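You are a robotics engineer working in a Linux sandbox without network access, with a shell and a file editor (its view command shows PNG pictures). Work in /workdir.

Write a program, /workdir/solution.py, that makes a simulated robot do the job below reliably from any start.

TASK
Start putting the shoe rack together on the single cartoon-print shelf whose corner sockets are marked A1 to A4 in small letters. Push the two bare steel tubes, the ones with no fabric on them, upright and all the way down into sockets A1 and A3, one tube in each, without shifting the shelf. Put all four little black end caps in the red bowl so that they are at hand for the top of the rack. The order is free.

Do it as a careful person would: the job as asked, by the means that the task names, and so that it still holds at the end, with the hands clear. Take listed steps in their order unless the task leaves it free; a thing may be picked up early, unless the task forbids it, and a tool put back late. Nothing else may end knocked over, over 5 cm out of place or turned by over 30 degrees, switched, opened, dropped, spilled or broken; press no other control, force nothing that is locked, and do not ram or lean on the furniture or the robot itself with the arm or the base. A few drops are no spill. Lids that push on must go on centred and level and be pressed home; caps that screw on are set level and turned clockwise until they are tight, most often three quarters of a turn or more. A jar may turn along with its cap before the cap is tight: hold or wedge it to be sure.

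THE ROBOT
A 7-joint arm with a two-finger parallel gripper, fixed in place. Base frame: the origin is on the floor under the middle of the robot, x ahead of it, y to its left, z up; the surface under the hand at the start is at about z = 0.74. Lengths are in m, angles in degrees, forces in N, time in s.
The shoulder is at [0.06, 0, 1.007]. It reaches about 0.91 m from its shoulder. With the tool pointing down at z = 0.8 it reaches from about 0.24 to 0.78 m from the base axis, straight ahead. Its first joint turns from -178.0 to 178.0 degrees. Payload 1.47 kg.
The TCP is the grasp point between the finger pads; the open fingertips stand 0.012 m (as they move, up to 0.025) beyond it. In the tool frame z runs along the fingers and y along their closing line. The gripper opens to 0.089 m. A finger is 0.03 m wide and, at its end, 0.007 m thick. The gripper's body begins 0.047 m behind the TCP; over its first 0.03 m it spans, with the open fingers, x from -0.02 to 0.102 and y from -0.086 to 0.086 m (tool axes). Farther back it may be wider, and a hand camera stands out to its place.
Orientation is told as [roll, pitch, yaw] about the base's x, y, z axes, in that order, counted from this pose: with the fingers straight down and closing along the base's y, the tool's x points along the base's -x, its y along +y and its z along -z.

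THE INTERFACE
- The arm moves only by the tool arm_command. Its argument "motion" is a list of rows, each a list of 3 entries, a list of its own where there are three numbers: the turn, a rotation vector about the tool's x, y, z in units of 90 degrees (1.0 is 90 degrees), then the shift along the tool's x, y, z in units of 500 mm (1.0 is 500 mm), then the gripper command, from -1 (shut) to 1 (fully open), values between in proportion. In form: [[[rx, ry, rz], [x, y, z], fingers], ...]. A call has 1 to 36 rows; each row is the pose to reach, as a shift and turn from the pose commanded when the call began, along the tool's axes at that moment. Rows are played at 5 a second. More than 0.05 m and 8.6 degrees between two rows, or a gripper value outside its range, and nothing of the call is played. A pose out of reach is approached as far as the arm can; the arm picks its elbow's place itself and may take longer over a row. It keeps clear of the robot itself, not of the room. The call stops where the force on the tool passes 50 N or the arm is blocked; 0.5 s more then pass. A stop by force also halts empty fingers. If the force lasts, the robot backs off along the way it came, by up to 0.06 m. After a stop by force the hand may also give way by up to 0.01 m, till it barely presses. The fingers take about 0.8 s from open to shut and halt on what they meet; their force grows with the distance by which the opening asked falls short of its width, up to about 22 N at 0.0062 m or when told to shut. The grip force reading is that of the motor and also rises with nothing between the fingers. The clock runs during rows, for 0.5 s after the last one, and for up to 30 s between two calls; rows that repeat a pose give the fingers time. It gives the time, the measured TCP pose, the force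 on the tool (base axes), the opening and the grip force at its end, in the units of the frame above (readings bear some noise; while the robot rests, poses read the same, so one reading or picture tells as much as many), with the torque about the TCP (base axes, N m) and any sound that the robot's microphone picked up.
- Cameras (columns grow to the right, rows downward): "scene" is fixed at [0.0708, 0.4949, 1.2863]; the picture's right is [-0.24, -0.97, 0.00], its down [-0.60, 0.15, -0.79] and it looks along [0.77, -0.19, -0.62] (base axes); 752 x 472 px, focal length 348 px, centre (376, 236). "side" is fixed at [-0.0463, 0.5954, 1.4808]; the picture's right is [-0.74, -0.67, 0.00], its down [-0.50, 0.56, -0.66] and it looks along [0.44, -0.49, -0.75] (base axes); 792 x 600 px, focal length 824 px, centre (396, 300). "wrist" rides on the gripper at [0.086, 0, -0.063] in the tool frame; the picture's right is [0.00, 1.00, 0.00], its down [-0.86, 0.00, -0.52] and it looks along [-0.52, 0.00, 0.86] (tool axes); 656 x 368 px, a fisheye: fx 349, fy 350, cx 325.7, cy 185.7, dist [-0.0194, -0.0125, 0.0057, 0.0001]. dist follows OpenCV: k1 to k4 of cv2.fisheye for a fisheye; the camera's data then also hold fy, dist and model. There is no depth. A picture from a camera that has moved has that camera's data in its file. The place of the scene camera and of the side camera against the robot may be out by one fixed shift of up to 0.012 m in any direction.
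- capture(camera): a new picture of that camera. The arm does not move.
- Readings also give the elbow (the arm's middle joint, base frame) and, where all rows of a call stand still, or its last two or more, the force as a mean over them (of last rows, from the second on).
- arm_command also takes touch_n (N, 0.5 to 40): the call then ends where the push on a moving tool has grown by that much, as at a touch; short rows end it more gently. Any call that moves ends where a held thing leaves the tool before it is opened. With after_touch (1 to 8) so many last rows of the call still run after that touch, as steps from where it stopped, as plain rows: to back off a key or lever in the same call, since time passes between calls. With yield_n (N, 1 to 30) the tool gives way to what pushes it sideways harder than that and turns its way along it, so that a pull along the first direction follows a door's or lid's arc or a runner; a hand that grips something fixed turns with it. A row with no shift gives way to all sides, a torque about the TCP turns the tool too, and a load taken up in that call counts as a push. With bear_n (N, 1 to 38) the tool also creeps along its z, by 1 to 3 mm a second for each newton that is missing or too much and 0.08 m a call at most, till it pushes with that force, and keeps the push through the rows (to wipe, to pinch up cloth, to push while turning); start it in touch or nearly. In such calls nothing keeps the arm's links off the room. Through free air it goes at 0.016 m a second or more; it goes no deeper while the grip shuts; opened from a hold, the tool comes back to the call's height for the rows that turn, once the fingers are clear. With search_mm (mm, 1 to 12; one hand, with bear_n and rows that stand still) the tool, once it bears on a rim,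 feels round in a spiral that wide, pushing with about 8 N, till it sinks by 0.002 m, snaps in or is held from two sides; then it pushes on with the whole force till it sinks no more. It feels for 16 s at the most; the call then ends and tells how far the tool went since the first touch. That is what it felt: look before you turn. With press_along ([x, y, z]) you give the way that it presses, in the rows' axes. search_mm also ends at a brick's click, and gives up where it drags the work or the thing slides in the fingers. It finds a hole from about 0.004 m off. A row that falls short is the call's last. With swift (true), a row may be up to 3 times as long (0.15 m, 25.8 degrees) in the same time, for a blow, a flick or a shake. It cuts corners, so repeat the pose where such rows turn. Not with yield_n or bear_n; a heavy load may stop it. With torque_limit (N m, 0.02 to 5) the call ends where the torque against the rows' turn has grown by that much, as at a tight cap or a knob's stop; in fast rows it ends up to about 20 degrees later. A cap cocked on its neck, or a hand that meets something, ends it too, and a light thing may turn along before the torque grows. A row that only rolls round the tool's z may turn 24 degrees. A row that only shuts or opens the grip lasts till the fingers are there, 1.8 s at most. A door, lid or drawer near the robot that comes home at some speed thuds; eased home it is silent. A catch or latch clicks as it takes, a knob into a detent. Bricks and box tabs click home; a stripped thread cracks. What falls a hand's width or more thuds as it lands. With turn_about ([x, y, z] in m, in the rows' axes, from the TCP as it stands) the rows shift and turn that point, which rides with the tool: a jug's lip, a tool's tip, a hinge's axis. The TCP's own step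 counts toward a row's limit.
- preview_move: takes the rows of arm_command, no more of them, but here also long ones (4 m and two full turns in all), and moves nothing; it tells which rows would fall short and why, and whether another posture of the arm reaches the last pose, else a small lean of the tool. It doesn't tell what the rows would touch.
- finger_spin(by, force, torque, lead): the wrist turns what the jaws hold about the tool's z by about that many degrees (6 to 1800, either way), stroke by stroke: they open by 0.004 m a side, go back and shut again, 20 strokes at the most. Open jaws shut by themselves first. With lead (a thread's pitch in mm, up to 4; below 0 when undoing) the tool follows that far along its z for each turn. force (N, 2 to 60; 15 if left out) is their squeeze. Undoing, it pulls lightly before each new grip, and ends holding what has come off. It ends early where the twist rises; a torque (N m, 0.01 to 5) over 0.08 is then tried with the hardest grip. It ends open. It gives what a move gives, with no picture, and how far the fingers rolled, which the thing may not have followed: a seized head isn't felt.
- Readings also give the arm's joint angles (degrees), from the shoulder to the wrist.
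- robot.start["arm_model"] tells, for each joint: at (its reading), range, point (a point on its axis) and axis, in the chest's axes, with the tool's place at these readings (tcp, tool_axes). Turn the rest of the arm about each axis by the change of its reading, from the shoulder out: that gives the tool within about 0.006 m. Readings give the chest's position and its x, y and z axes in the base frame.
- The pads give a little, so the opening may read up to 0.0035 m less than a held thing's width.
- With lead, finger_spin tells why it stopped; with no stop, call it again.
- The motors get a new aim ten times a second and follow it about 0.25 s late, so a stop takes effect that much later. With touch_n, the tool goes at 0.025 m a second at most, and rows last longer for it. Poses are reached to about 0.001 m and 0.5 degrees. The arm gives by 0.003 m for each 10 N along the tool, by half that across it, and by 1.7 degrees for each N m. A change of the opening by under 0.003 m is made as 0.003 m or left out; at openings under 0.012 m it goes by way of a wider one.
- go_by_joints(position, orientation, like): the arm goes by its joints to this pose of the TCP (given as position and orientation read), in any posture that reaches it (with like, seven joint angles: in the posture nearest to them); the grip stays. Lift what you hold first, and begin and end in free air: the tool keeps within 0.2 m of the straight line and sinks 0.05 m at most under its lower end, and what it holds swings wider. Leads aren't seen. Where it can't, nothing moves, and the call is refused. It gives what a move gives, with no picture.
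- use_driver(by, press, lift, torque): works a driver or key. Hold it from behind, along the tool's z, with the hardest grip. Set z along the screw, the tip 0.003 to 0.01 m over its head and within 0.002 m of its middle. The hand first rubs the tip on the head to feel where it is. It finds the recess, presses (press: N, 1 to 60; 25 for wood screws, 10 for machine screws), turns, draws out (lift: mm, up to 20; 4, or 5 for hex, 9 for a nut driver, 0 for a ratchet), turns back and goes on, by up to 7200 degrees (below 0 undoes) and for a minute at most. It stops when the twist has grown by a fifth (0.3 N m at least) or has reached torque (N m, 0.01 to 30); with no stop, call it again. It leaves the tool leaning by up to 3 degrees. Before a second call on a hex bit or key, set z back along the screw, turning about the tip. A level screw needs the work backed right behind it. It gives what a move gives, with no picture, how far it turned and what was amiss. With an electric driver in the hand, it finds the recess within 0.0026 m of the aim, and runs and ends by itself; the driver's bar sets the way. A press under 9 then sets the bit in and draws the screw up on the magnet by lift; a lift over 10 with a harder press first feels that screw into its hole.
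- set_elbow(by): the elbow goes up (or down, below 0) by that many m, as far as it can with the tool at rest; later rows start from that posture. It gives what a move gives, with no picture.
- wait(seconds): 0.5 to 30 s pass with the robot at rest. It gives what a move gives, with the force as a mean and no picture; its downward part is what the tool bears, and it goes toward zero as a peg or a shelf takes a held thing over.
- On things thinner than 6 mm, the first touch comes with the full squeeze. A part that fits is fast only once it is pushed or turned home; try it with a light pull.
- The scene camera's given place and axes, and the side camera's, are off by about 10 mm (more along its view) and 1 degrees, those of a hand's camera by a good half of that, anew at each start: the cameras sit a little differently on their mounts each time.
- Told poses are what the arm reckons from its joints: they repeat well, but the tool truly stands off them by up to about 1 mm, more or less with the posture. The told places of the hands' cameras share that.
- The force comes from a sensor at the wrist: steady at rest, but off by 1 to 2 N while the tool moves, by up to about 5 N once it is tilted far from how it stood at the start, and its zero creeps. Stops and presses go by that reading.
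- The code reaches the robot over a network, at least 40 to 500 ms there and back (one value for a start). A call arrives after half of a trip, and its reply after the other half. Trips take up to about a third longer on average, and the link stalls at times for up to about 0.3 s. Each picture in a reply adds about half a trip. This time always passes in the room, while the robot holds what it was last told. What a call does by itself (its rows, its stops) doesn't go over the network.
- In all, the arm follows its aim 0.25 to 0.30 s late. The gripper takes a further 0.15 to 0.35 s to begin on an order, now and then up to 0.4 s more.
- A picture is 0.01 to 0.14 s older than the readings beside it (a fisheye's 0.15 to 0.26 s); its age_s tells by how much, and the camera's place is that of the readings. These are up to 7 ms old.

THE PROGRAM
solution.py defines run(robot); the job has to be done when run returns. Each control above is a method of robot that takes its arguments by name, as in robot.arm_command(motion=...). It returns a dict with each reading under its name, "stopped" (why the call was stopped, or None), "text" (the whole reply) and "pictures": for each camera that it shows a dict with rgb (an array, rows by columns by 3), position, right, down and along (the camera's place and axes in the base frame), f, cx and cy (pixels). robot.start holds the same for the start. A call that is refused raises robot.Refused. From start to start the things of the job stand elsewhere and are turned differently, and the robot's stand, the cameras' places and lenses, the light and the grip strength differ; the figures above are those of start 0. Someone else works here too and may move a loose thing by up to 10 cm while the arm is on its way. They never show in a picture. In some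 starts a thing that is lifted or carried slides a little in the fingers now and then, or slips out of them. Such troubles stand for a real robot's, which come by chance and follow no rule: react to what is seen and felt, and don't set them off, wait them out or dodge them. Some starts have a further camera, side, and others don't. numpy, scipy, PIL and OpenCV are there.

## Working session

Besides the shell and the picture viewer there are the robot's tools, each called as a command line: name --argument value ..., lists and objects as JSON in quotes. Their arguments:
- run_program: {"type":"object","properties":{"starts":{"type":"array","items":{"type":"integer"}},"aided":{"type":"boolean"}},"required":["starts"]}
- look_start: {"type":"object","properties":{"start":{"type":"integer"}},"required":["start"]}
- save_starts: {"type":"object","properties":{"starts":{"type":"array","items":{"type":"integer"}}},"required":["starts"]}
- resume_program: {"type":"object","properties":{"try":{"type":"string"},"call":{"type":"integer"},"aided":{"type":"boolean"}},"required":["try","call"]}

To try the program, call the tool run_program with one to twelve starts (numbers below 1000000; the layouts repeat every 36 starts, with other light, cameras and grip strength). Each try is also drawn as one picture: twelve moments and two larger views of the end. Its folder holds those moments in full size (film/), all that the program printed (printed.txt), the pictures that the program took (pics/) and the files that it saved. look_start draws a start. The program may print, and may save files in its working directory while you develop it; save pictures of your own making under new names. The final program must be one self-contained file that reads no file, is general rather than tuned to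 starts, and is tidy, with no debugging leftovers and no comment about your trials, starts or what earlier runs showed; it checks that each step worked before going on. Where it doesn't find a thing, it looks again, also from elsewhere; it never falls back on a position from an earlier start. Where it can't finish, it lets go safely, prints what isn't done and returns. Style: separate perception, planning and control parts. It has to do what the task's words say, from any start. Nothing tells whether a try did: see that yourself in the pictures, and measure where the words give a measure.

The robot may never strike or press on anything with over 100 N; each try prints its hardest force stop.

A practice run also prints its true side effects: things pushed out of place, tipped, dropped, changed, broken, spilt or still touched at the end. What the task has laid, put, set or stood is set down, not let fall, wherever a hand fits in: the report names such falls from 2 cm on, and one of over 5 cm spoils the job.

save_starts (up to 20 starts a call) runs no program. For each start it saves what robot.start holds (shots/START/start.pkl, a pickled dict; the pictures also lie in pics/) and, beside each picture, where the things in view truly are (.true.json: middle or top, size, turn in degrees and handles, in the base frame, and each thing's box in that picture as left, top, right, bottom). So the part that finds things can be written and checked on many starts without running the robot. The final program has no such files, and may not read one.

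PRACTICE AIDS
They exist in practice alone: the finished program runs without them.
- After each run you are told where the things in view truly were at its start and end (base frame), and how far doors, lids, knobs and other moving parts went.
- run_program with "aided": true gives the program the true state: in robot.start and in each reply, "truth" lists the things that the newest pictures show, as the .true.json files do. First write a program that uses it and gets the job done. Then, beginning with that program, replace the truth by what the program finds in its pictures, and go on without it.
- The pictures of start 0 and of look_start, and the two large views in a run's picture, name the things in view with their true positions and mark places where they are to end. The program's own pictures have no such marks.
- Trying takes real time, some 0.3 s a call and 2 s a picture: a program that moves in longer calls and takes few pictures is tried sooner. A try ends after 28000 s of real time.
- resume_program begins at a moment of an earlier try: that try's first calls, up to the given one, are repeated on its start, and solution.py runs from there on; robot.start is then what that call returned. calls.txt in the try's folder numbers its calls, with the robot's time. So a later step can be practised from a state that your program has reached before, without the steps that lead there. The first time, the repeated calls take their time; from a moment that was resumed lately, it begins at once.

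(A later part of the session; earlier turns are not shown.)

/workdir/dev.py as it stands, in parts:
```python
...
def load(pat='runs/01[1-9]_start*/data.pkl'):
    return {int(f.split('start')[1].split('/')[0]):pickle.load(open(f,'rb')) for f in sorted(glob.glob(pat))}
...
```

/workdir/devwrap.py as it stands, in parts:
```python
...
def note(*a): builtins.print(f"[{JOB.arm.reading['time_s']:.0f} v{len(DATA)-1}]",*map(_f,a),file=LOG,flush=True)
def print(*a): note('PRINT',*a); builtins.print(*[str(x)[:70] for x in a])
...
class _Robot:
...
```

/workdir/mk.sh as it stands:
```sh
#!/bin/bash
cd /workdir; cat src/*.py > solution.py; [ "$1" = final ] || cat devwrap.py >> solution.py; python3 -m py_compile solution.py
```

```bash
cd /workdir && ls runs/044_start1001/pics | tr '\n' ' ' | head -c 3000; echo; python3 - <<'E'
import json,glob
for f in sorted(glob.glob('/workdir/runs/044_start1001/pics/*wrist.json')):
    d=json.load(open(f))
    print(f.split('/')[-1], [round(x,3) for x in d['position']], [round(x,2) for x in d['along']])
E
```

```text
000_scene.json 000_scene.png 000_side.json 000_side.png 000_wrist.json 000_wrist.png 006_wrist.json 006_wrist.png 011_wrist.json 011_wrist.png 016_wrist.json 016_wrist.png 021_wrist.json 021_wrist.png 026_wrist.json 026_wrist.png 035_wrist.json 035_wrist.png 040_wrist.json 040_wrist.png 045_wrist.json 045_wrist.png 050_wrist.json 050_wrist.png 059_wrist.json 059_wrist.png 065_wrist.json 065_wrist.png 072_wrist.json 072_wrist.png 080_wrist.json 080_wrist.png 086_wrist.json 086_wrist.png 092_wrist.json 092_wrist.png 095_wrist.json 095_wrist.png 111_wrist.json 111_wrist.png 116_wrist.json 116_wrist.png 125_wrist.json 125_wrist.png 128_wrist.json 128_wrist.png 141_wrist.json 141_wrist.png 146_wrist.json 146_wrist.png 150_wrist.json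 150_wrist.png 153_wrist.json 153_wrist.png 158_wrist.json 158_wrist.png 165_wrist.json 165_wrist.png 169_wrist.json 169_wrist.png 173_wrist.json 173_wrist.png 177_wrist.json 177_wrist.png 183_wrist.json 183_wrist.png 190_wrist.json 190_wrist.png 196_wrist.json 196_wrist.png 201_wrist.json 201_wrist.png 204_wrist.json 204_wrist.png 218_wrist.json 218_wrist.png 223_wrist.json 223_wrist.png 231_wrist.json 231_wrist.png 235_wrist.json 235_wrist.png 249_wrist.json 249_wrist.png 253_wrist.json 253_wrist.png 262_wrist.json 262_wrist.png 265_wrist.json 265_wrist.png 279_wrist.json 279_wrist.png 283_wrist.json 283_wrist.png 292_wrist.json 292_wrist.png 295_wrist.json 295_wrist.png 309_wrist.json 309_wrist.png 312_wrist.json 312_wrist.png 315_wrist.json 315_wrist.png 318_wrist.json 318_wrist.png 323_wrist.json 323_wrist.png 327_wrist.json 327_wrist.png 353_wrist.json 353_wrist.png 357_wrist.json 357_wrist.png 369_wrist.json 369_wrist.png 372_wrist.json 372_wrist.png 375_wrist.json 375_wrist.png 379_wrist.json 379_wrist.png 383_wrist.json 383_wrist.png 387_wrist.json 387_wrist.png 409_wrist.json 409_wrist.png 
000_wrist.json [0.439, -0.099, 1.063] [0.52, -0.0, -0.86]
006_wrist.json [0.581, -0.002, 1.189] [0.0, -0.19, -0.98]
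011_wrist.json [0.536, -0.212, 1.189] [-0.08, -0.18, -0.98]
016_wrist.json [0.408, -0.387, 1.19] [-0.14, -0.13, -0.98]
021_wrist.json [0.221, -0.495, 1.188] [-0.18, -0.06, -0.98]
026_wrist.json [0.007, -0.518, 1.189] [-0.19, 0.02, -0.98]
035_wrist.json [0.535, 0.209, 1.19] [0.08, -0.18, -0.98]
040_wrist.json [0.409, 0.384, 1.189] [0.14, -0.13, -0.98]
045_wrist.json [0.222, 0.493, 1.189] [0.18, -0.06, -0.98]
050_wrist.json [0.007, 0.515, 1.189] [0.19, 0.02, -0.98]
059_wrist.json [0.62, -0.012, 1.002] [0.09, -0.17, -0.98]
065_wrist.json [0.576, 0.407, 1.002] [0.1, -0.17, -0.98]
072_wrist.json [0.395, -0.127, 0.987] [-0.15, -0.12, -0.98]
080_wrist.json [0.533, 0.401, 0.944] [-0.19, 0.07, -0.98]
086_wrist.json [0.316, 0.103, 0.944] [0.03, -0.19, -0.98]
092_wrist.json [0.413, 0.325, 0.891] [0.45, -0.26, -0.85]
095_wrist.json [0.411, 0.325, 0.856] [0.45, -0.26, -0.85]
111_wrist.json [0.393, -0.039, 0.884] [-0.0, -0.52, -0.86]
116_wrist.json [0.407, -0.052, 0.835] [-0.0, -0.52, -0.86]
125_wrist.json [0.284, 0.299, 0.891] [0.52, 0.0, -0.86]
128_wrist.json [0.283, 0.298, 0.856] [0.52, 0.0, -0.86]
141_wrist.json [0.5, 0.094, 1.139] [0.04, -0.19, -0.98]
146_wrist.json [0.5, -0.095, 1.139] [-0.04, -0.19, -0.98]
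150_wrist.json [0.425, -0.266, 1.139] [-0.11, -0.16, -0.98]
153_wrist.json [0.285, -0.391, 1.139] [-0.17, -0.1, -0.98]
158_wrist.json [0.107, -0.448, 1.139] [-0.19, -0.02, -0.98]
165_wrist.json [0.424, 0.263, 1.139] [0.11, -0.16, -0.98]
169_wrist.json [0.285, 0.388, 1.139] [0.17, -0.1, -0.98]
173_wrist.json [0.108, 0.446, 1.139] [0.2, -0.02, -0.98]
177_wrist.json [-0.078, 0.426, 1.139] [0.18, 0.06, -0.98]
183_wrist.json [0.395, -0.125, 0.987] [-0.1, -0.17, -0.98]
190_wrist.json [0.53, 0.4, 0.944] [-0.18, 0.06, -0.98]
196_wrist.json [0.314, 0.106, 0.944] [0.03, -0.19, -0.98]
201_wrist.json [0.207, 0.301, 0.891] [0.51, -0.09, -0.86]
204_wrist.json [0.206, 0.3, 0.856] [0.51, -0.09, -0.86]
218_wrist.json [0.392, -0.038, 0.884] [0.0, -0.52, -0.86]
223_wrist.json [0.379, -0.023, 0.835] [0.0, -0.52, -0.86]
231_wrist.json [0.328, 0.368, 0.892] [0.45, -0.26, -0.86]
235_wrist.json [0.327, 0.367, 0.856] [0.45, -0.26, -0.86]
249_wrist.json [0.392, -0.037, 0.885] [0.0, -0.52, -0.86]
253_wrist.json [0.379, -0.051, 0.835] [0.0, -0.51, -0.86]
262_wrist.json [0.21, 0.424, 0.891] [0.51, -0.09, -0.86]
265_wrist.json [0.209, 0.425, 0.856] [0.51, -0.09, -0.86]
279_wrist.json [0.393, -0.037, 0.884] [0.0, -0.52, -0.86]
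283_wrist.json [0.407, -0.024, 0.835] [0.0, -0.52, -0.86]
292_wrist.json [0.531, 0.389, 0.944] [0.07, 0.23, -0.97]
295_wrist.json [0.532, 0.389, 0.893] [0.07, 0.23, -0.97]
309_wrist.json [0.416, 0.384, 0.89] [0.97, -0.0, -0.22]
312_wrist.json [0.482, 0.316, 0.886] [0.97, -0.0, -0.22]
315_wrist.json [0.472, 0.33, 0.886] [0.97, -0.0, -0.22]
318_wrist.json [0.463, 0.343, 0.886] [0.97, -0.0, -0.22]
323_wrist.json [0.488, 0.408, 0.866] [0.97, -0.0, -0.22]
327_wrist.json [0.438, 0.385, 0.881] [0.97, 0.0, -0.25]
353_wrist.json [0.308, 0.107, 0.944] [-0.16, 0.18, -0.97]
357_wrist.json [0.307, 0.109, 0.894] [-0.16, 0.18, -0.97]
369_wrist.json [0.502, 0.11, 0.88] [0.74, -0.63, -0.22]
372_wrist.json [0.537, 0.185, 0.876] [0.74, -0.63, -0.22]
375_wrist.json [0.53, 0.17, 0.876] [0.74, -0.63, -0.22]
379_wrist.json [0.523, 0.155, 0.875] [0.74, -0.63, -0.22]
383_wrist.json [0.555, 0.071, 0.854] [0.75, -0.63, -0.22]
387_wrist.json [0.52, 0.094, 0.867] [0.75, -0.62, -0.24]
409_wrist.json [0.392, -0.123, 0.987] [0.04, -0.19, -0.98]
```

```bash
cd /workdir && python3 - <<'E'
import json,glob
for f in sorted(glob.glob('/workdir/runs/044_start1010/pics/*wrist.json')):
    d=json.load(open(f))
    print(f.split('/')[-1], [round(x,3) for x in d['position']], [round(x,2) for x in d['along']])
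E
```

```text
000_wrist.json [0.247, 0.343, 1.127] [0.52, -0.0, -0.85]
006_wrist.json [0.579, 0.002, 1.189] [-0.0, -0.19, -0.98]
010_wrist.json [0.534, -0.21, 1.189] [-0.08, -0.18, -0.98]
015_wrist.json [0.408, -0.385, 1.189] [-0.14, -0.13, -0.98]
020_wrist.json [0.22, -0.494, 1.189] [-0.18, -0.06, -0.98]
025_wrist.json [0.005, -0.517, 1.189] [-0.19, 0.02, -0.98]
033_wrist.json [0.533, 0.211, 1.189] [0.08, -0.18, -0.98]
038_wrist.json [0.407, 0.387, 1.189] [0.14, -0.13, -0.98]
043_wrist.json [0.22, 0.494, 1.189] [0.19, -0.06, -0.98]
048_wrist.json [0.004, 0.518, 1.189] [0.2, 0.02, -0.98]
056_wrist.json [0.572, 0.033, 1.002] [0.1, -0.17, -0.98]
062_wrist.json [0.529, 0.452, 1.002] [0.1, -0.16, -0.98]
068_wrist.json [0.386, -0.065, 0.987] [-0.1, -0.17, -0.98]
075_wrist.json [0.35, 0.42, 0.944] [-0.19, -0.0, -0.98]
078_wrist.json [0.249, 0.226, 0.944] [-0.18, 0.06, -0.98]
083_wrist.json [0.391, 0.146, 0.891] [-0.18, 0.49, -0.86]
086_wrist.json [0.388, 0.15, 0.856] [-0.18, 0.49, -0.86]
104_wrist.json [0.499, 0.094, 1.138] [0.04, -0.19, -0.98]
107_wrist.json [0.498, -0.093, 1.139] [-0.04, -0.19, -0.98]
112_wrist.json [0.423, -0.264, 1.139] [-0.11, -0.16, -0.98]
116_wrist.json [0.285, -0.389, 1.139] [-0.17, -0.1, -0.98]
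119_wrist.json [0.107, -0.447, 1.139] [-0.19, -0.02, -0.98]
127_wrist.json [0.423, 0.265, 1.139] [0.12, -0.15, -0.98]
131_wrist.json [0.284, 0.391, 1.139] [0.17, -0.1, -0.98]
134_wrist.json [0.105, 0.448, 1.139] [0.19, -0.02, -0.98]
139_wrist.json [-0.08, 0.429, 1.139] [0.19, 0.06, -0.98]
146_wrist.json [0.385, -0.065, 0.987] [-0.1, -0.17, -0.98]
152_wrist.json [0.349, 0.421, 0.944] [-0.19, -0.0, -0.98]
155_wrist.json [0.247, 0.221, 0.944] [-0.14, 0.13, -0.98]
161_wrist.json [0.36, 0.09, 0.891] [0.09, 0.51, -0.86]
164_wrist.json [0.359, 0.093, 0.856] [0.09, 0.51, -0.86]
177_wrist.json [0.383, -0.148, 0.884] [0.0, 0.52, -0.86]
182_wrist.json [0.371, -0.134, 0.835] [0.0, 0.52, -0.86]
190_wrist.json [0.462, 0.218, 0.891] [-0.4, 0.33, -0.86]
193_wrist.json [0.46, 0.222, 0.856] [-0.4, 0.33, -0.86]
206_wrist.json [0.385, -0.148, 0.885] [-0.0, 0.52, -0.86]
210_wrist.json [0.399, -0.134, 0.835] [-0.0, 0.52, -0.86]
219_wrist.json [0.475, 0.316, 0.892] [-0.39, 0.33, -0.86]
222_wrist.json [0.473, 0.32, 0.856] [-0.39, 0.33, -0.86]
236_wrist.json [0.384, -0.148, 0.885] [0.0, 0.52, -0.86]
241_wrist.json [0.37, -0.162, 0.835] [0.0, 0.52, -0.86]
249_wrist.json [0.32, 0.342, 0.892] [-0.48, 0.18, -0.86]
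252_wrist.json [0.317, 0.344, 0.857] [-0.48, 0.17, -0.86]
269_wrist.json [0.636, -0.059, 1.139] [-0.02, -0.2, -0.98]
273_wrist.json [0.561, -0.29, 1.139] [-0.1, -0.17, -0.98]
277_wrist.json [0.401, -0.468, 1.139] [-0.16, -0.11, -0.98]
281_wrist.json [0.18, -0.567, 1.139] [-0.19, -0.04, -0.98]
286_wrist.json [-0.06, -0.567, 1.139] [-0.19, 0.04, -0.98]
294_wrist.json [0.611, 0.18, 1.139] [0.06, -0.19, -0.98]
298_wrist.json [0.49, 0.388, 1.139] [0.13, -0.14, -0.98]
303_wrist.json [0.295, 0.53, 1.138] [0.18, -0.08, -0.98]
307_wrist.json [0.059, 0.58, 1.139] [0.19, -0.0, -0.98]
313_wrist.json [0.385, -0.065, 0.987] [-0.09, -0.17, -0.98]
319_wrist.json [0.35, 0.42, 0.944] [-0.19, -0.0, -0.98]
322_wrist.json [0.25, 0.23, 0.944] [-0.18, 0.07, -0.98]
327_wrist.json [0.377, 0.082, 0.892] [-0.09, 0.51, -0.86]
330_wrist.json [0.373, 0.086, 0.856] [-0.09, 0.51, -0.86]
343_wrist.json [0.383, -0.147, 0.884] [0.0, 0.52, -0.86]
352_wrist.json [0.578, 0.0, 1.19] [0.0, -0.19, -0.98]
357_wrist.json [0.534, -0.209, 1.189] [-0.08, -0.18, -0.98]
361_wrist.json [0.407, -0.385, 1.189] [-0.14, -0.13, -0.98]
365_wrist.json [0.221, -0.494, 1.189] [-0.18, -0.06, -0.98]
369_wrist.json [0.006, -0.516, 1.189] [-0.19, 0.02, -0.98]
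376_wrist.json [0.534, 0.211, 1.189] [0.08, -0.18, -0.98]
381_wrist.json [0.407, 0.386, 1.189] [0.14, -0.13, -0.98]
385_wrist.json [0.22, 0.494, 1.189] [0.18, -0.06, -0.98]
389_wrist.json [0.005, 0.518, 1.189] [0.19, 0.02, -0.98]
395_wrist.json [0.386, -0.065, 0.987] [-0.1, -0.17, -0.98]
401_wrist.json [0.349, 0.42, 0.944] [-0.19, 0.0, -0.98]
404_wrist.json [0.249, 0.226, 0.944] [-0.18, 0.06, -0.98]
410_wrist.json [0.345, 0.418, 0.943] [-0.0, -0.24, -0.97]
413_wrist.json [0.345, 0.421, 0.893] [-0.0, -0.24, -0.97]
424_wrist.json [0.451, 0.16, 0.88] [0.75, -0.63, -0.22]
427_wrist.json [0.486, 0.236, 0.875] [0.75, -0.63, -0.22]
430_wrist.json [0.48, 0.221, 0.875] [0.75, -0.63, -0.22]
433_wrist.json [0.473, 0.206, 0.875] [0.75, -0.63, -0.22]
437_wrist.json [0.505, 0.121, 0.856] [0.75, -0.63, -0.22]
441_wrist.json [0.469, 0.144, 0.871] [0.74, -0.62, -0.25]
469_wrist.json [0.241, 0.224, 0.943] [0.04, -0.23, -0.97]
472_wrist.json [0.24, 0.223, 0.893] [0.04, -0.23, -0.97]
484_wrist.json [0.36, 0.435, 0.881] [0.97, -0.0, -0.23]
487_wrist.json [0.426, 0.366, 0.876] [0.97, -0.0, -0.22]
490_wrist.json [0.417, 0.38, 0.876] [0.97, -0.0, -0.22]
493_wrist.json [0.408, 0.394, 0.875] [0.97, -0.0, -0.22]
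498_wrist.json [0.436, 0.458, 0.855] [0.97, -0.0, -0.22]
502_wrist.json [0.384, 0.433, 0.87] [0.97, 0.0, -0.25]
526_wrist.json [0.383, -0.061, 0.987] [0.1, -0.17, -0.98]
```

```bash
cd /workdir && python3 - <<'E'
import cv2,numpy as np
def g(r,n): 
    im=cv2.imread(f'runs/{r}/pics/{n:03d}_wrist.png'); cv2.putText(im,f'{r[-4:]} {n}',(5,20),0,0.6,(0,255,255),2); return im
a=np.vstack([np.hstack([g('044_start1001',125),g('044_start1001',128)]),np.hstack([g('044_start1001',201),g('044_start1001',204)]),np.hstack([g('044_start1010',343),g('044_start1010',395)])])
cv2.imwrite('/tmp/m.png',a)
E
sed -n 105,125p runs/044_start1001/calls.txt; echo; sed -n 300,320p runs/044_start1010/calls.txt
```

```text
105 204.7 s arm_command
106 208.2 s arm_command
107 209.5 s arm_command
108 211.4 s arm_command
109 213.9 s arm_command
110 216.8 s arm_command
111 219.5 s arm_command
112 221.9 s go_by_joints
113 223.7 s go_by_joints
114 225.0 s wait
115 225.3 s capture
116 227.3 s go_by_joints
117 229.9 s go_by_joints
118 231.2 s wait
119 231.7 s capture
120 233.9 s go_by_joints
121 235.2 s go_by_joints
122 236.6 s wait
123 236.9 s capture
124 239.2 s go_by_joints
125 240.6 s wait

300 498.4 s go_by_joints
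301 499.2 s arm_command
302 501.0 s arm_command
303 502.1 s wait
304 502.2 s capture
305 502.9 s arm_command
306 505.0 s arm_command
307 506.3 s arm_command
308 508.6 s arm_command
309 510.7 s go_by_joints
310 512.8 s go_by_joints
311 514.9 s go_by_joints
312 516.0 s wait
313 516.1 s capture
314 518.1 s go_by_joints
315 519.2 s go_by_joints
316 520.3 s wait
317 520.4 s capture
318 521.6 s go_by_joints
319 522.7 s go_by_joints
320 523.9 s wait
```

View /tmp/m.png

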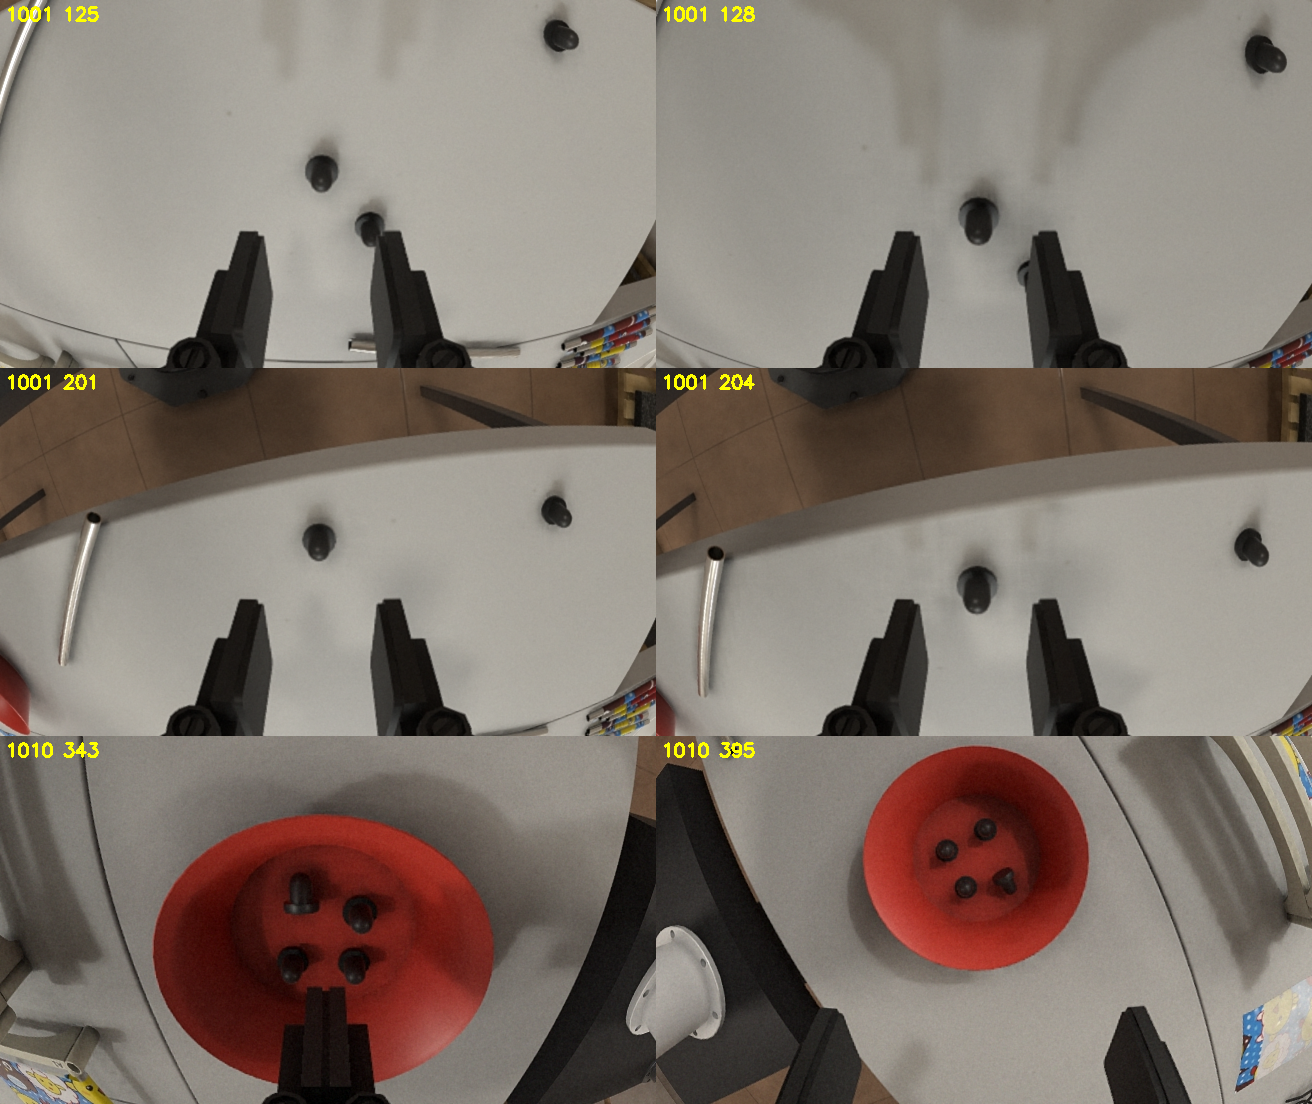

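```bash
cd /workdir && cat devwrap.py; cat scen_only.py; ls runs | grep -E "^04[0-3]" | tr '\n' ' '
```

```text
# ---- development wrapper ----
import pickle,builtins,traceback,time as _time
np.set_printoptions(precision=1,suppress=True,linewidth=220)
LOG=open('log.txt','w'); DATA=[]; JOB=None
def _f(a):
    if isinstance(a,np.ndarray): return str(a*1e3 if np.abs(a).max()<1.5 else a)
    if isinstance(a,(float,np.floating)): return f'{a:.4f}'
    if isinstance(a,dict): return ' '.join(f'{k}:{v:.2f}' for k,v in a.items())
    return str(a)
def note(*a): builtins.print(f"[{JOB.arm.reading['time_s']:.0f} v{len(DATA)-1}]",*map(_f,a),file=LOG,flush=True)
def print(*a): note('PRINT',*a); builtins.print(*[str(x)[:70] for x in a])
def _picture(self):
    self.weigh(); r=self.robot.capture(camera='wrist')
    import inspect; tag=inspect.stack()[2].function
    if tag=='look_down_at': tag=inspect.stack()[3].function
    DATA.append(dict(tag=tag,pic=r['pictures']['wrist'],truth=r.get('truth'),reading={k:v for k,v in self.reading.items() if k not in('pictures','truth','text','arm_model')},extra={},sweep=JOB.surveys))
    return r['pictures']['wrist']
Arm.picture=_picture
def _spy(name,show):
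    f=globals()[name]
    def g(*a,**k):
        r=f(*a,**k)
        if DATA: DATA[-1]['extra'].setdefault(name,[]).append([[x for x in a if isinstance(x,(np.ndarray,float,int))],r if isinstance(r,(np.ndarray,tuple,str)) else None])
        note(name,*show(r,*a)); return r
    globals()[name]=g
def _tt(name,p):
    T=[t for t in DATA[-1]['truth'] or [] if name in t['name']]
    if not T or p is None: return ''
    t=min(T,key=lambda t:gap(t.get('centre',t.get('top')),p)); return np.array(p)[:2]-t.get('centre',t.get('top'))[:2]
_spy('locate_cap',lambda r,v,c:(None,) if r is None else (r.p-c.p,'err',_tt('end cap',r.p)))
_spy('locate_tube',lambda r,v,t,y:(None,) if r is None else (r.score,r.p-t.p,wrap(r.yaw-y),'err',_tt('short steel',r.p)))
_spy('locate_bowl',lambda r,v,n:(None,) if r is None else (r-n,'err',_tt('bowl',r)))
_spy('caps_in_bowl',lambda r,v,b:(len(r),np.array([p[:2] for p in r]).ravel() if r else ''))
_spy('locate_socket',lambda r,v,n,*a:(r[0],r[1]-n,'err',_tt('socket',r[1])))
_spy('read_mark',lambda r,*a:(r,))
_spy('camera_place',lambda r,*a:(r,))
_spy('sight_tip',lambda r,V,t,*a:(r[2],V[-1].project(V[-1].from_tool(r[0]+.15*r[1])),V[-1].project(V[-1].from_tool(t))))
def _truetip(v):
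    T=[t for t in DATA[-1]['truth'] or [] if 'short' in t['name']]
    if not T: return ''
    t=min(T,key=lambda t:gap(t['centre'],v.hand_p)); c=(np.array(t['centre'])-v.hand_p)@v.hand_R; return f"true c {c*1e3} tilt {t['tilt']} foot {t['foot_top_z'][0]}"
_spy('point_at_level',lambda r,o,d,v,z:(r,upright_pitch(r),'c',r-.0825*unit(r-TUBE_GRIP),_truetip(v)))
_touch=Arm.touch
def _t(self,by,force=2.0,step=.002):
    z=self.p[2]; r=_touch(self,by,force,step); note('touch',round(force,1),r,'from',z,'to',self.p[2],'F',self.force.tolist(),'w',self.width); return r
Arm.touch=_t
_lk=Job.likeliest
def _l(self,found):
    r=_lk(self,found)
    note('likeliest',[(round(float(t.score),2),(t.p[:2]*1e3).round().astype(int).tolist()) for t in r[:6]]); return r
Job.likeliest=_l
class _Robot:
    def __init__(s,r): s._r=r; s.start=r.start; s.Refused=r.Refused; s.last={}; s.n=0; s.see(r.start,'start')
    def see(s,reply,call):
        T=reply.get('truth') or []
        if 'position' in reply: s.rd=reply
        reply=s.rd
        for t in T:
            if not any(k in t['name'] for k in ('end cap','short','bowl','-marked')): continue
            k=t.get('id',t['name']); p=np.array(t.get('centre',t.get('top'))); key=t['name']
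            old=s.last.setdefault(key,[]); d=[np.linalg.norm(p-o) for o in old]
            held=np.linalg.norm(p-np.array(reply['position']))<.06 and reply['gripper_width']<.022
            if (not d or min(d)>.002) and not held:
                if JOB and not (len(old)<{'end':4,'sho':2}.get(key[:3],1)): note('MOVED',key[:9],p,f'call {s.n}',call,np.array(reply['position']))
                old.append(p)
    def __getattr__(s,name):
        f=getattr(s._r,name)
        def g(**k):
            r=f(**k); s.n+=1; s.see(r,name)
            if r.get('stopped') and 'touch_n' not in k: note('STOP',f'call {s.n}',name,r['stopped'][:60],np.array(r['position']),r['contact_force'],r['gripper_width'],r.get('sound',r.get('sounds','')))
            return r
        return g
def run(robot):
    global JOB
    robot=_Robot(robot)
    JOB=Job(robot); t0=_time.process_time()
    try: JOB.work()
    except Exception: note(traceback.format_exc()); builtins.print('CRASH')
    note('cpu',_time.process_time()-t0)
    pickle.dump(dict(data=DATA,start={k:v for k,v in robot.start.items() if k!='pictures'}),open('data.pkl','wb'))
_pd=Job.push_down
def _p(self,tip,socket):
    r=_pd(self,tip,socket); note('PUSH',r,'depth',f'{self.depth(tip,socket)*1e3:.1f}','pitch',self.arm.pose.pitch); return r
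Job.push_down=_p
_pp=Planner.press_pose
def _q(self,top):
    r=_pp(self,top); note('HOME',r.p[2],r.pitch); return r
Planner.press_pose=_q

Job.MAX_TROUBLES=3
Job.likely_caps=lambda self:[] 
Job.peek_round_bowl=lambda self:[]
_step=Job.step
def _s(self):
    if len(self.filled())==2 and all(s.home for s in self.world.sockets.values()): return True
    if not self.world.tubes: raise Trouble('no tubes')
    return _step(self)
Job.step=_s
_tg=Planner.tube_grasps
def _g(self,tube):
    f=_tg(self,tube); note('GRASPS',len(f),[(round(float(c),1),round(float(g.yaw)),o) for c,g,o in f[:3]],np.degrees(self.kin.postures([f[0][1]])[0][0]).round().tolist() if f else ''); return f
Planner.tube_grasps=_g
040_start162 040_start189 040_start253 040_start55 040_start56 040_start57 040_start58 040_start59 041_start360 041_start362 041_start363 041_start364 041_start365 041_start366 041_start367 041_start370 041_start371 041_start373 041_start374 041_start376 042_start24 042_start25 042_start26 042_start27 042_start28 042_start29 042_start30 042_start31 042_start32 042_start33 042_start34 042_start35 043_start100 043_start64 
```

```bash
cd /workdir && r=$(ls -d runs/041_start* | head -1); echo $r; grep -n "MOVED" $r/log.txt | cut -c1-200 | head -40; wc -l $r/log.txt
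```

```text
runs/041_start360
10:[67 v11] MOVED plastic b [ 321. -122.  764.] call 56 go_by_joints [361.   -1.1 855.9]
11:[91 v11] MOVED plastic b [ 300. -145.  764.] call 57 wait [360.7  -1.9 856.1]
24:[135 v18] MOVED end cap [ 313. -159.  752.] call 89 arm_command [ 312.3 -157.4  837.6]
32:[175 v22] MOVED end cap [ 315. -159.  752.] call 117 arm_command [ 284.8 -157.5  838.6]
33:[175 v22] MOVED end cap [ 286. -159.  752.] call 117 arm_command [ 284.8 -157.5  838.6]
41:[216 v26] MOVED end cap [ 285. -131.  752.] call 145 arm_command [ 284.5 -129.5  838.3]
49:[257 v30] MOVED end cap [ 314. -131.  752.] call 173 arm_command [ 313.6 -129.1  837.5]
62:[319 v38] MOVED short ste [531. 404. 842.] call 219 arm_command [508.4 403.3 854.7]
77:[407 v46] MOVED short ste [532. 407. 842.] call 275 arm_command [554.9   3.8 857.3]
80:[410 v46] MOVED short ste [569. -14. 843.] call 277 arm_command [553.7   3.8 857.3]
83:[428 v46] MOVED short ste [571. -14. 842.] call 286 arm_command [575.1 -15.7 948.7]
89 runs/041_start360/log.txt
```

```bash
cd /workdir && cp solution.py final_v7.py && rm -rf src_v7 && cp -r src src_v7 && cat > scen_trace.py <<'E'

_see=_Robot.see
def _see2(s,reply,call):
    _see(s,reply,call)
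    if JOB is None: return
    import inspect
    fn=[f.function for f in inspect.stack()]
    if not any(f in fn for f in('stand_tube','press_home')): return
    T={t['name']:t for t in reply.get('truth') or []}
    ch=[f for f in fn if f in('stand_tube','press_home','push_down','measure_tip','touch','settle','grip','move','shift','travel','look')][::-1]
    out=[]
    for t in reply.get('truth') or []:
        if 'A-marked' in t['name'] or 'socket' in t['name']:
            out.append((t['name'][-2:] if 'socket' in t['name'] else 'sh')+str((np.array(t.get('centre',t.get('top')))*1e3).round(1).tolist()))
    rd=s.rd
    note('TR',s.n,'>'.join(ch),np.array(rd['position']),'F',rd['contact_force'],'w',rd['gripper_width'],*out)
_Robot.see=_see2
E
./mk.sh && cat scen_only.py scen_trace.py >> solution.py && python3 -m py_compile solution.py && echo ok
```

```text
ok
```

run_program --starts '[1002,1010,1003]' --aided true

```text
start 1002: the program ran to its end; ended at 322 s after 184 calls; force stops 0; side effects: none; picture: runs/045_start1002/film.png
truly, at the start (base frame, m): short steel tube middle [0.295, 0.263, 0.745], turned -4.0 degrees; socket marked A1 top [0.57, 0.034, 0.76], turned 5.0 degrees; short steel tube middle [0.378, 0.139, 0.745], turned -158.0 degrees; socket marked A3 top [0.533, 0.456, 0.76], turned 5.0 degrees; end cap middle [0.479, 0.34, 0.748], turned -144.0 degrees; plastic bowl middle [0.414, -0.038, 0.764], turned 80.0 degrees; end cap middle [0.333, 0.324, 0.748], turned 172.0 degrees; end cap middle [0.449, 0.485, 0.748], turned 28.0 degrees; end cap middle [0.296, 0.385, 0.748], turned 66.0 degrees
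truly, at the end (base frame, m): short steel tube middle [0.568, 0.036, 0.842], turned -155.0 degrees; socket marked A1 top [0.568, 0.036, 0.76], turned 5.0 degrees; short steel tube middle [0.533, 0.458, 0.842], turned 70.0 degrees; socket marked A3 top [0.533, 0.458, 0.76], turned 5.0 degrees; end cap middle [0.479, 0.34, 0.748], turned -144.0 degrees; plastic bowl middle [0.414, -0.038, 0.764], turned 80.0 degrees; end cap middle [0.333, 0.324, 0.748], turned 172.0 degrees; end cap middle [0.449, 0.485, 0.748], turned 28.0 degrees; end cap middle [0.296, 0.385, 0.748], turned 66.0 degrees; A-marked shoe rack shelf middle [0.664, 0.257, 0.759], turned 5.0 degrees; side panel tube middle [0.512, 0.677, 0.745], turned -85.0 degrees; side panel tube middle [0.572, 0.697, 0.747], turned -96.0 degrees; side panel tube middle [0.531, 0.703, 0.746], turned -89.0 degrees; side panel tube middle [0.597, 0.696, 0.747], turned -108.0 degrees; side panel middle [0.625, 0.687, 0.741], its own corners [[0.514, 0.738, 0.741], [0.525, 0.617, 0.741], [0.735, 0.635, 0.745], [0.725, 0.757, 0.745]], 100% lying open; side panel middle [0.703, 0.661, 0.747], its own corners [[0.622, 0.752, 0.743], [0.585, 0.636, 0.743], [0.783, 0.57, 0.75], [0.822, 0.686, 0.75]], 100% lying open
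Done: the tubes stand in A1 and A3 and the caps are in the bowl.

start 1010: the program ran to its end; ended at 294 s after 180 calls; force stops 0; side effects: none; picture: runs/045_start1010/film.png
truly, at the start (base frame, m): short steel tube middle [0.348, 0.421, 0.745], turned 89.0 degrees; socket marked A1 top [0.57, 0.034, 0.76], turned 5.0 degrees; short steel tube middle [0.242, 0.225, 0.745], turned -82.0 degrees; socket marked A3 top [0.533, 0.456, 0.76], turned 5.0 degrees; end cap middle [0.394, 0.277, 0.748], turned 86.0 degrees; plastic bowl middle [0.385, -0.061, 0.764], turned 0.0 degrees; end cap middle [0.36, 0.231, 0.748], turned 30.0 degrees; end cap middle [0.409, 0.375, 0.748], turned 145.0 degrees; end cap middle [0.237, 0.372, 0.748], turned 151.0 degrees
truly, at the end (base frame, m): short steel tube middle [0.57, 0.036, 0.842], turned 20.0 degrees; socket marked A1 top [0.57, 0.035, 0.76], turned 5.0 degrees; short steel tube middle [0.535, 0.457, 0.842], turned -138.0 degrees; socket marked A3 top [0.534, 0.457, 0.76], turned 5.0 degrees; end cap middle [0.394, 0.277, 0.748], turned 86.0 degrees; plastic bowl middle [0.385, -0.061, 0.764], turned 0.0 degrees; end cap middle [0.36, 0.231, 0.748], turned 30.0 degrees; end cap middle [0.409, 0.375, 0.748], turned 145.0 degrees; end cap middle [0.237, 0.372, 0.748], turned 151.0 degrees; A-marked shoe rack shelf middle [0.666, 0.256, 0.759], turned 5.0 degrees; side panel tube middle [0.512, 0.677, 0.745], turned -85.0 degrees; side panel tube middle [0.572, 0.697, 0.747], turned -96.0 degrees; side panel tube middle [0.597, 0.696, 0.747], turned -108.0 degrees; side panel tube middle [0.531, 0.703, 0.746], turned -89.0 degrees; side panel middle [0.625, 0.687, 0.741], its own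 corners [[0.514, 0.738, 0.741], [0.525, 0.617, 0.741], [0.735, 0.635, 0.745], [0.725, 0.757, 0.745]], 100% lying open; side panel middle [0.703, 0.661, 0.747], its own corners [[0.622, 0.752, 0.743], [0.585, 0.636, 0.743], [0.783, 0.57, 0.75], [0.822, 0.686, 0.75]], 100% lying open
Done: the tubes stand in A1 and A3 and the caps are in the bowl.

start 1003: the program ran to its end; ended at 314 s after 181 calls; force stops 0; side effects: none; picture: runs/045_start1003/film.png
truly, at the start (base frame, m): short steel tube middle [0.525, 0.492, 0.745], turned -100.0 degrees; socket marked A1 top [0.62, 0.084, 0.76], turned 5.0 degrees; short steel tube middle [0.507, 0.232, 0.745], turned 60.0 degrees; socket marked A3 top [0.583, 0.506, 0.76], turned 5.0 degrees; end cap middle [0.426, 0.322, 0.748], turned -164.0 degrees; plastic bowl middle [0.417, -0.04, 0.764], turned 19.0 degrees; end cap middle [0.349, 0.324, 0.748], turned -68.0 degrees; end cap middle [0.425, 0.433, 0.748], turned 179.0 degrees; end cap middle [0.285, 0.479, 0.748], turned -103.0 degrees
truly, at the end (base frame, m): short steel tube middle [0.62, 0.084, 0.842], turned 16.0 degrees; socket marked A1 top [0.619, 0.084, 0.76], turned 5.0 degrees; short steel tube middle [0.583, 0.506, 0.842], turned 54.0 degrees; socket marked A3 top [0.583, 0.506, 0.76], turned 5.0 degrees; end cap middle [0.426, 0.322, 0.748], turned -164.0 degrees; plastic bowl middle [0.417, -0.04, 0.764], turned 19.0 degrees; end cap middle [0.349, 0.324, 0.748], turned -68.0 degrees; end cap middle [0.425, 0.433, 0.748], turned 179.0 degrees; end cap middle [0.285, 0.479, 0.748], turned -103.0 degrees; A-marked shoe rack shelf middle [0.714, 0.305, 0.759], turned 5.0 degrees; B-marked shoe rack shelf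 middle [0.886, -0.065, 0.835], turned -82.0 degrees; C-marked shoe rack shelf middle [0.884, -0.05, 0.797], turned -82.0 degrees; D-marked shoe rack shelf middle [0.886, -0.065, 0.759], turned -82.0 degrees
Done: the tubes stand in A1 and A3 and the caps are in the bowl.
```

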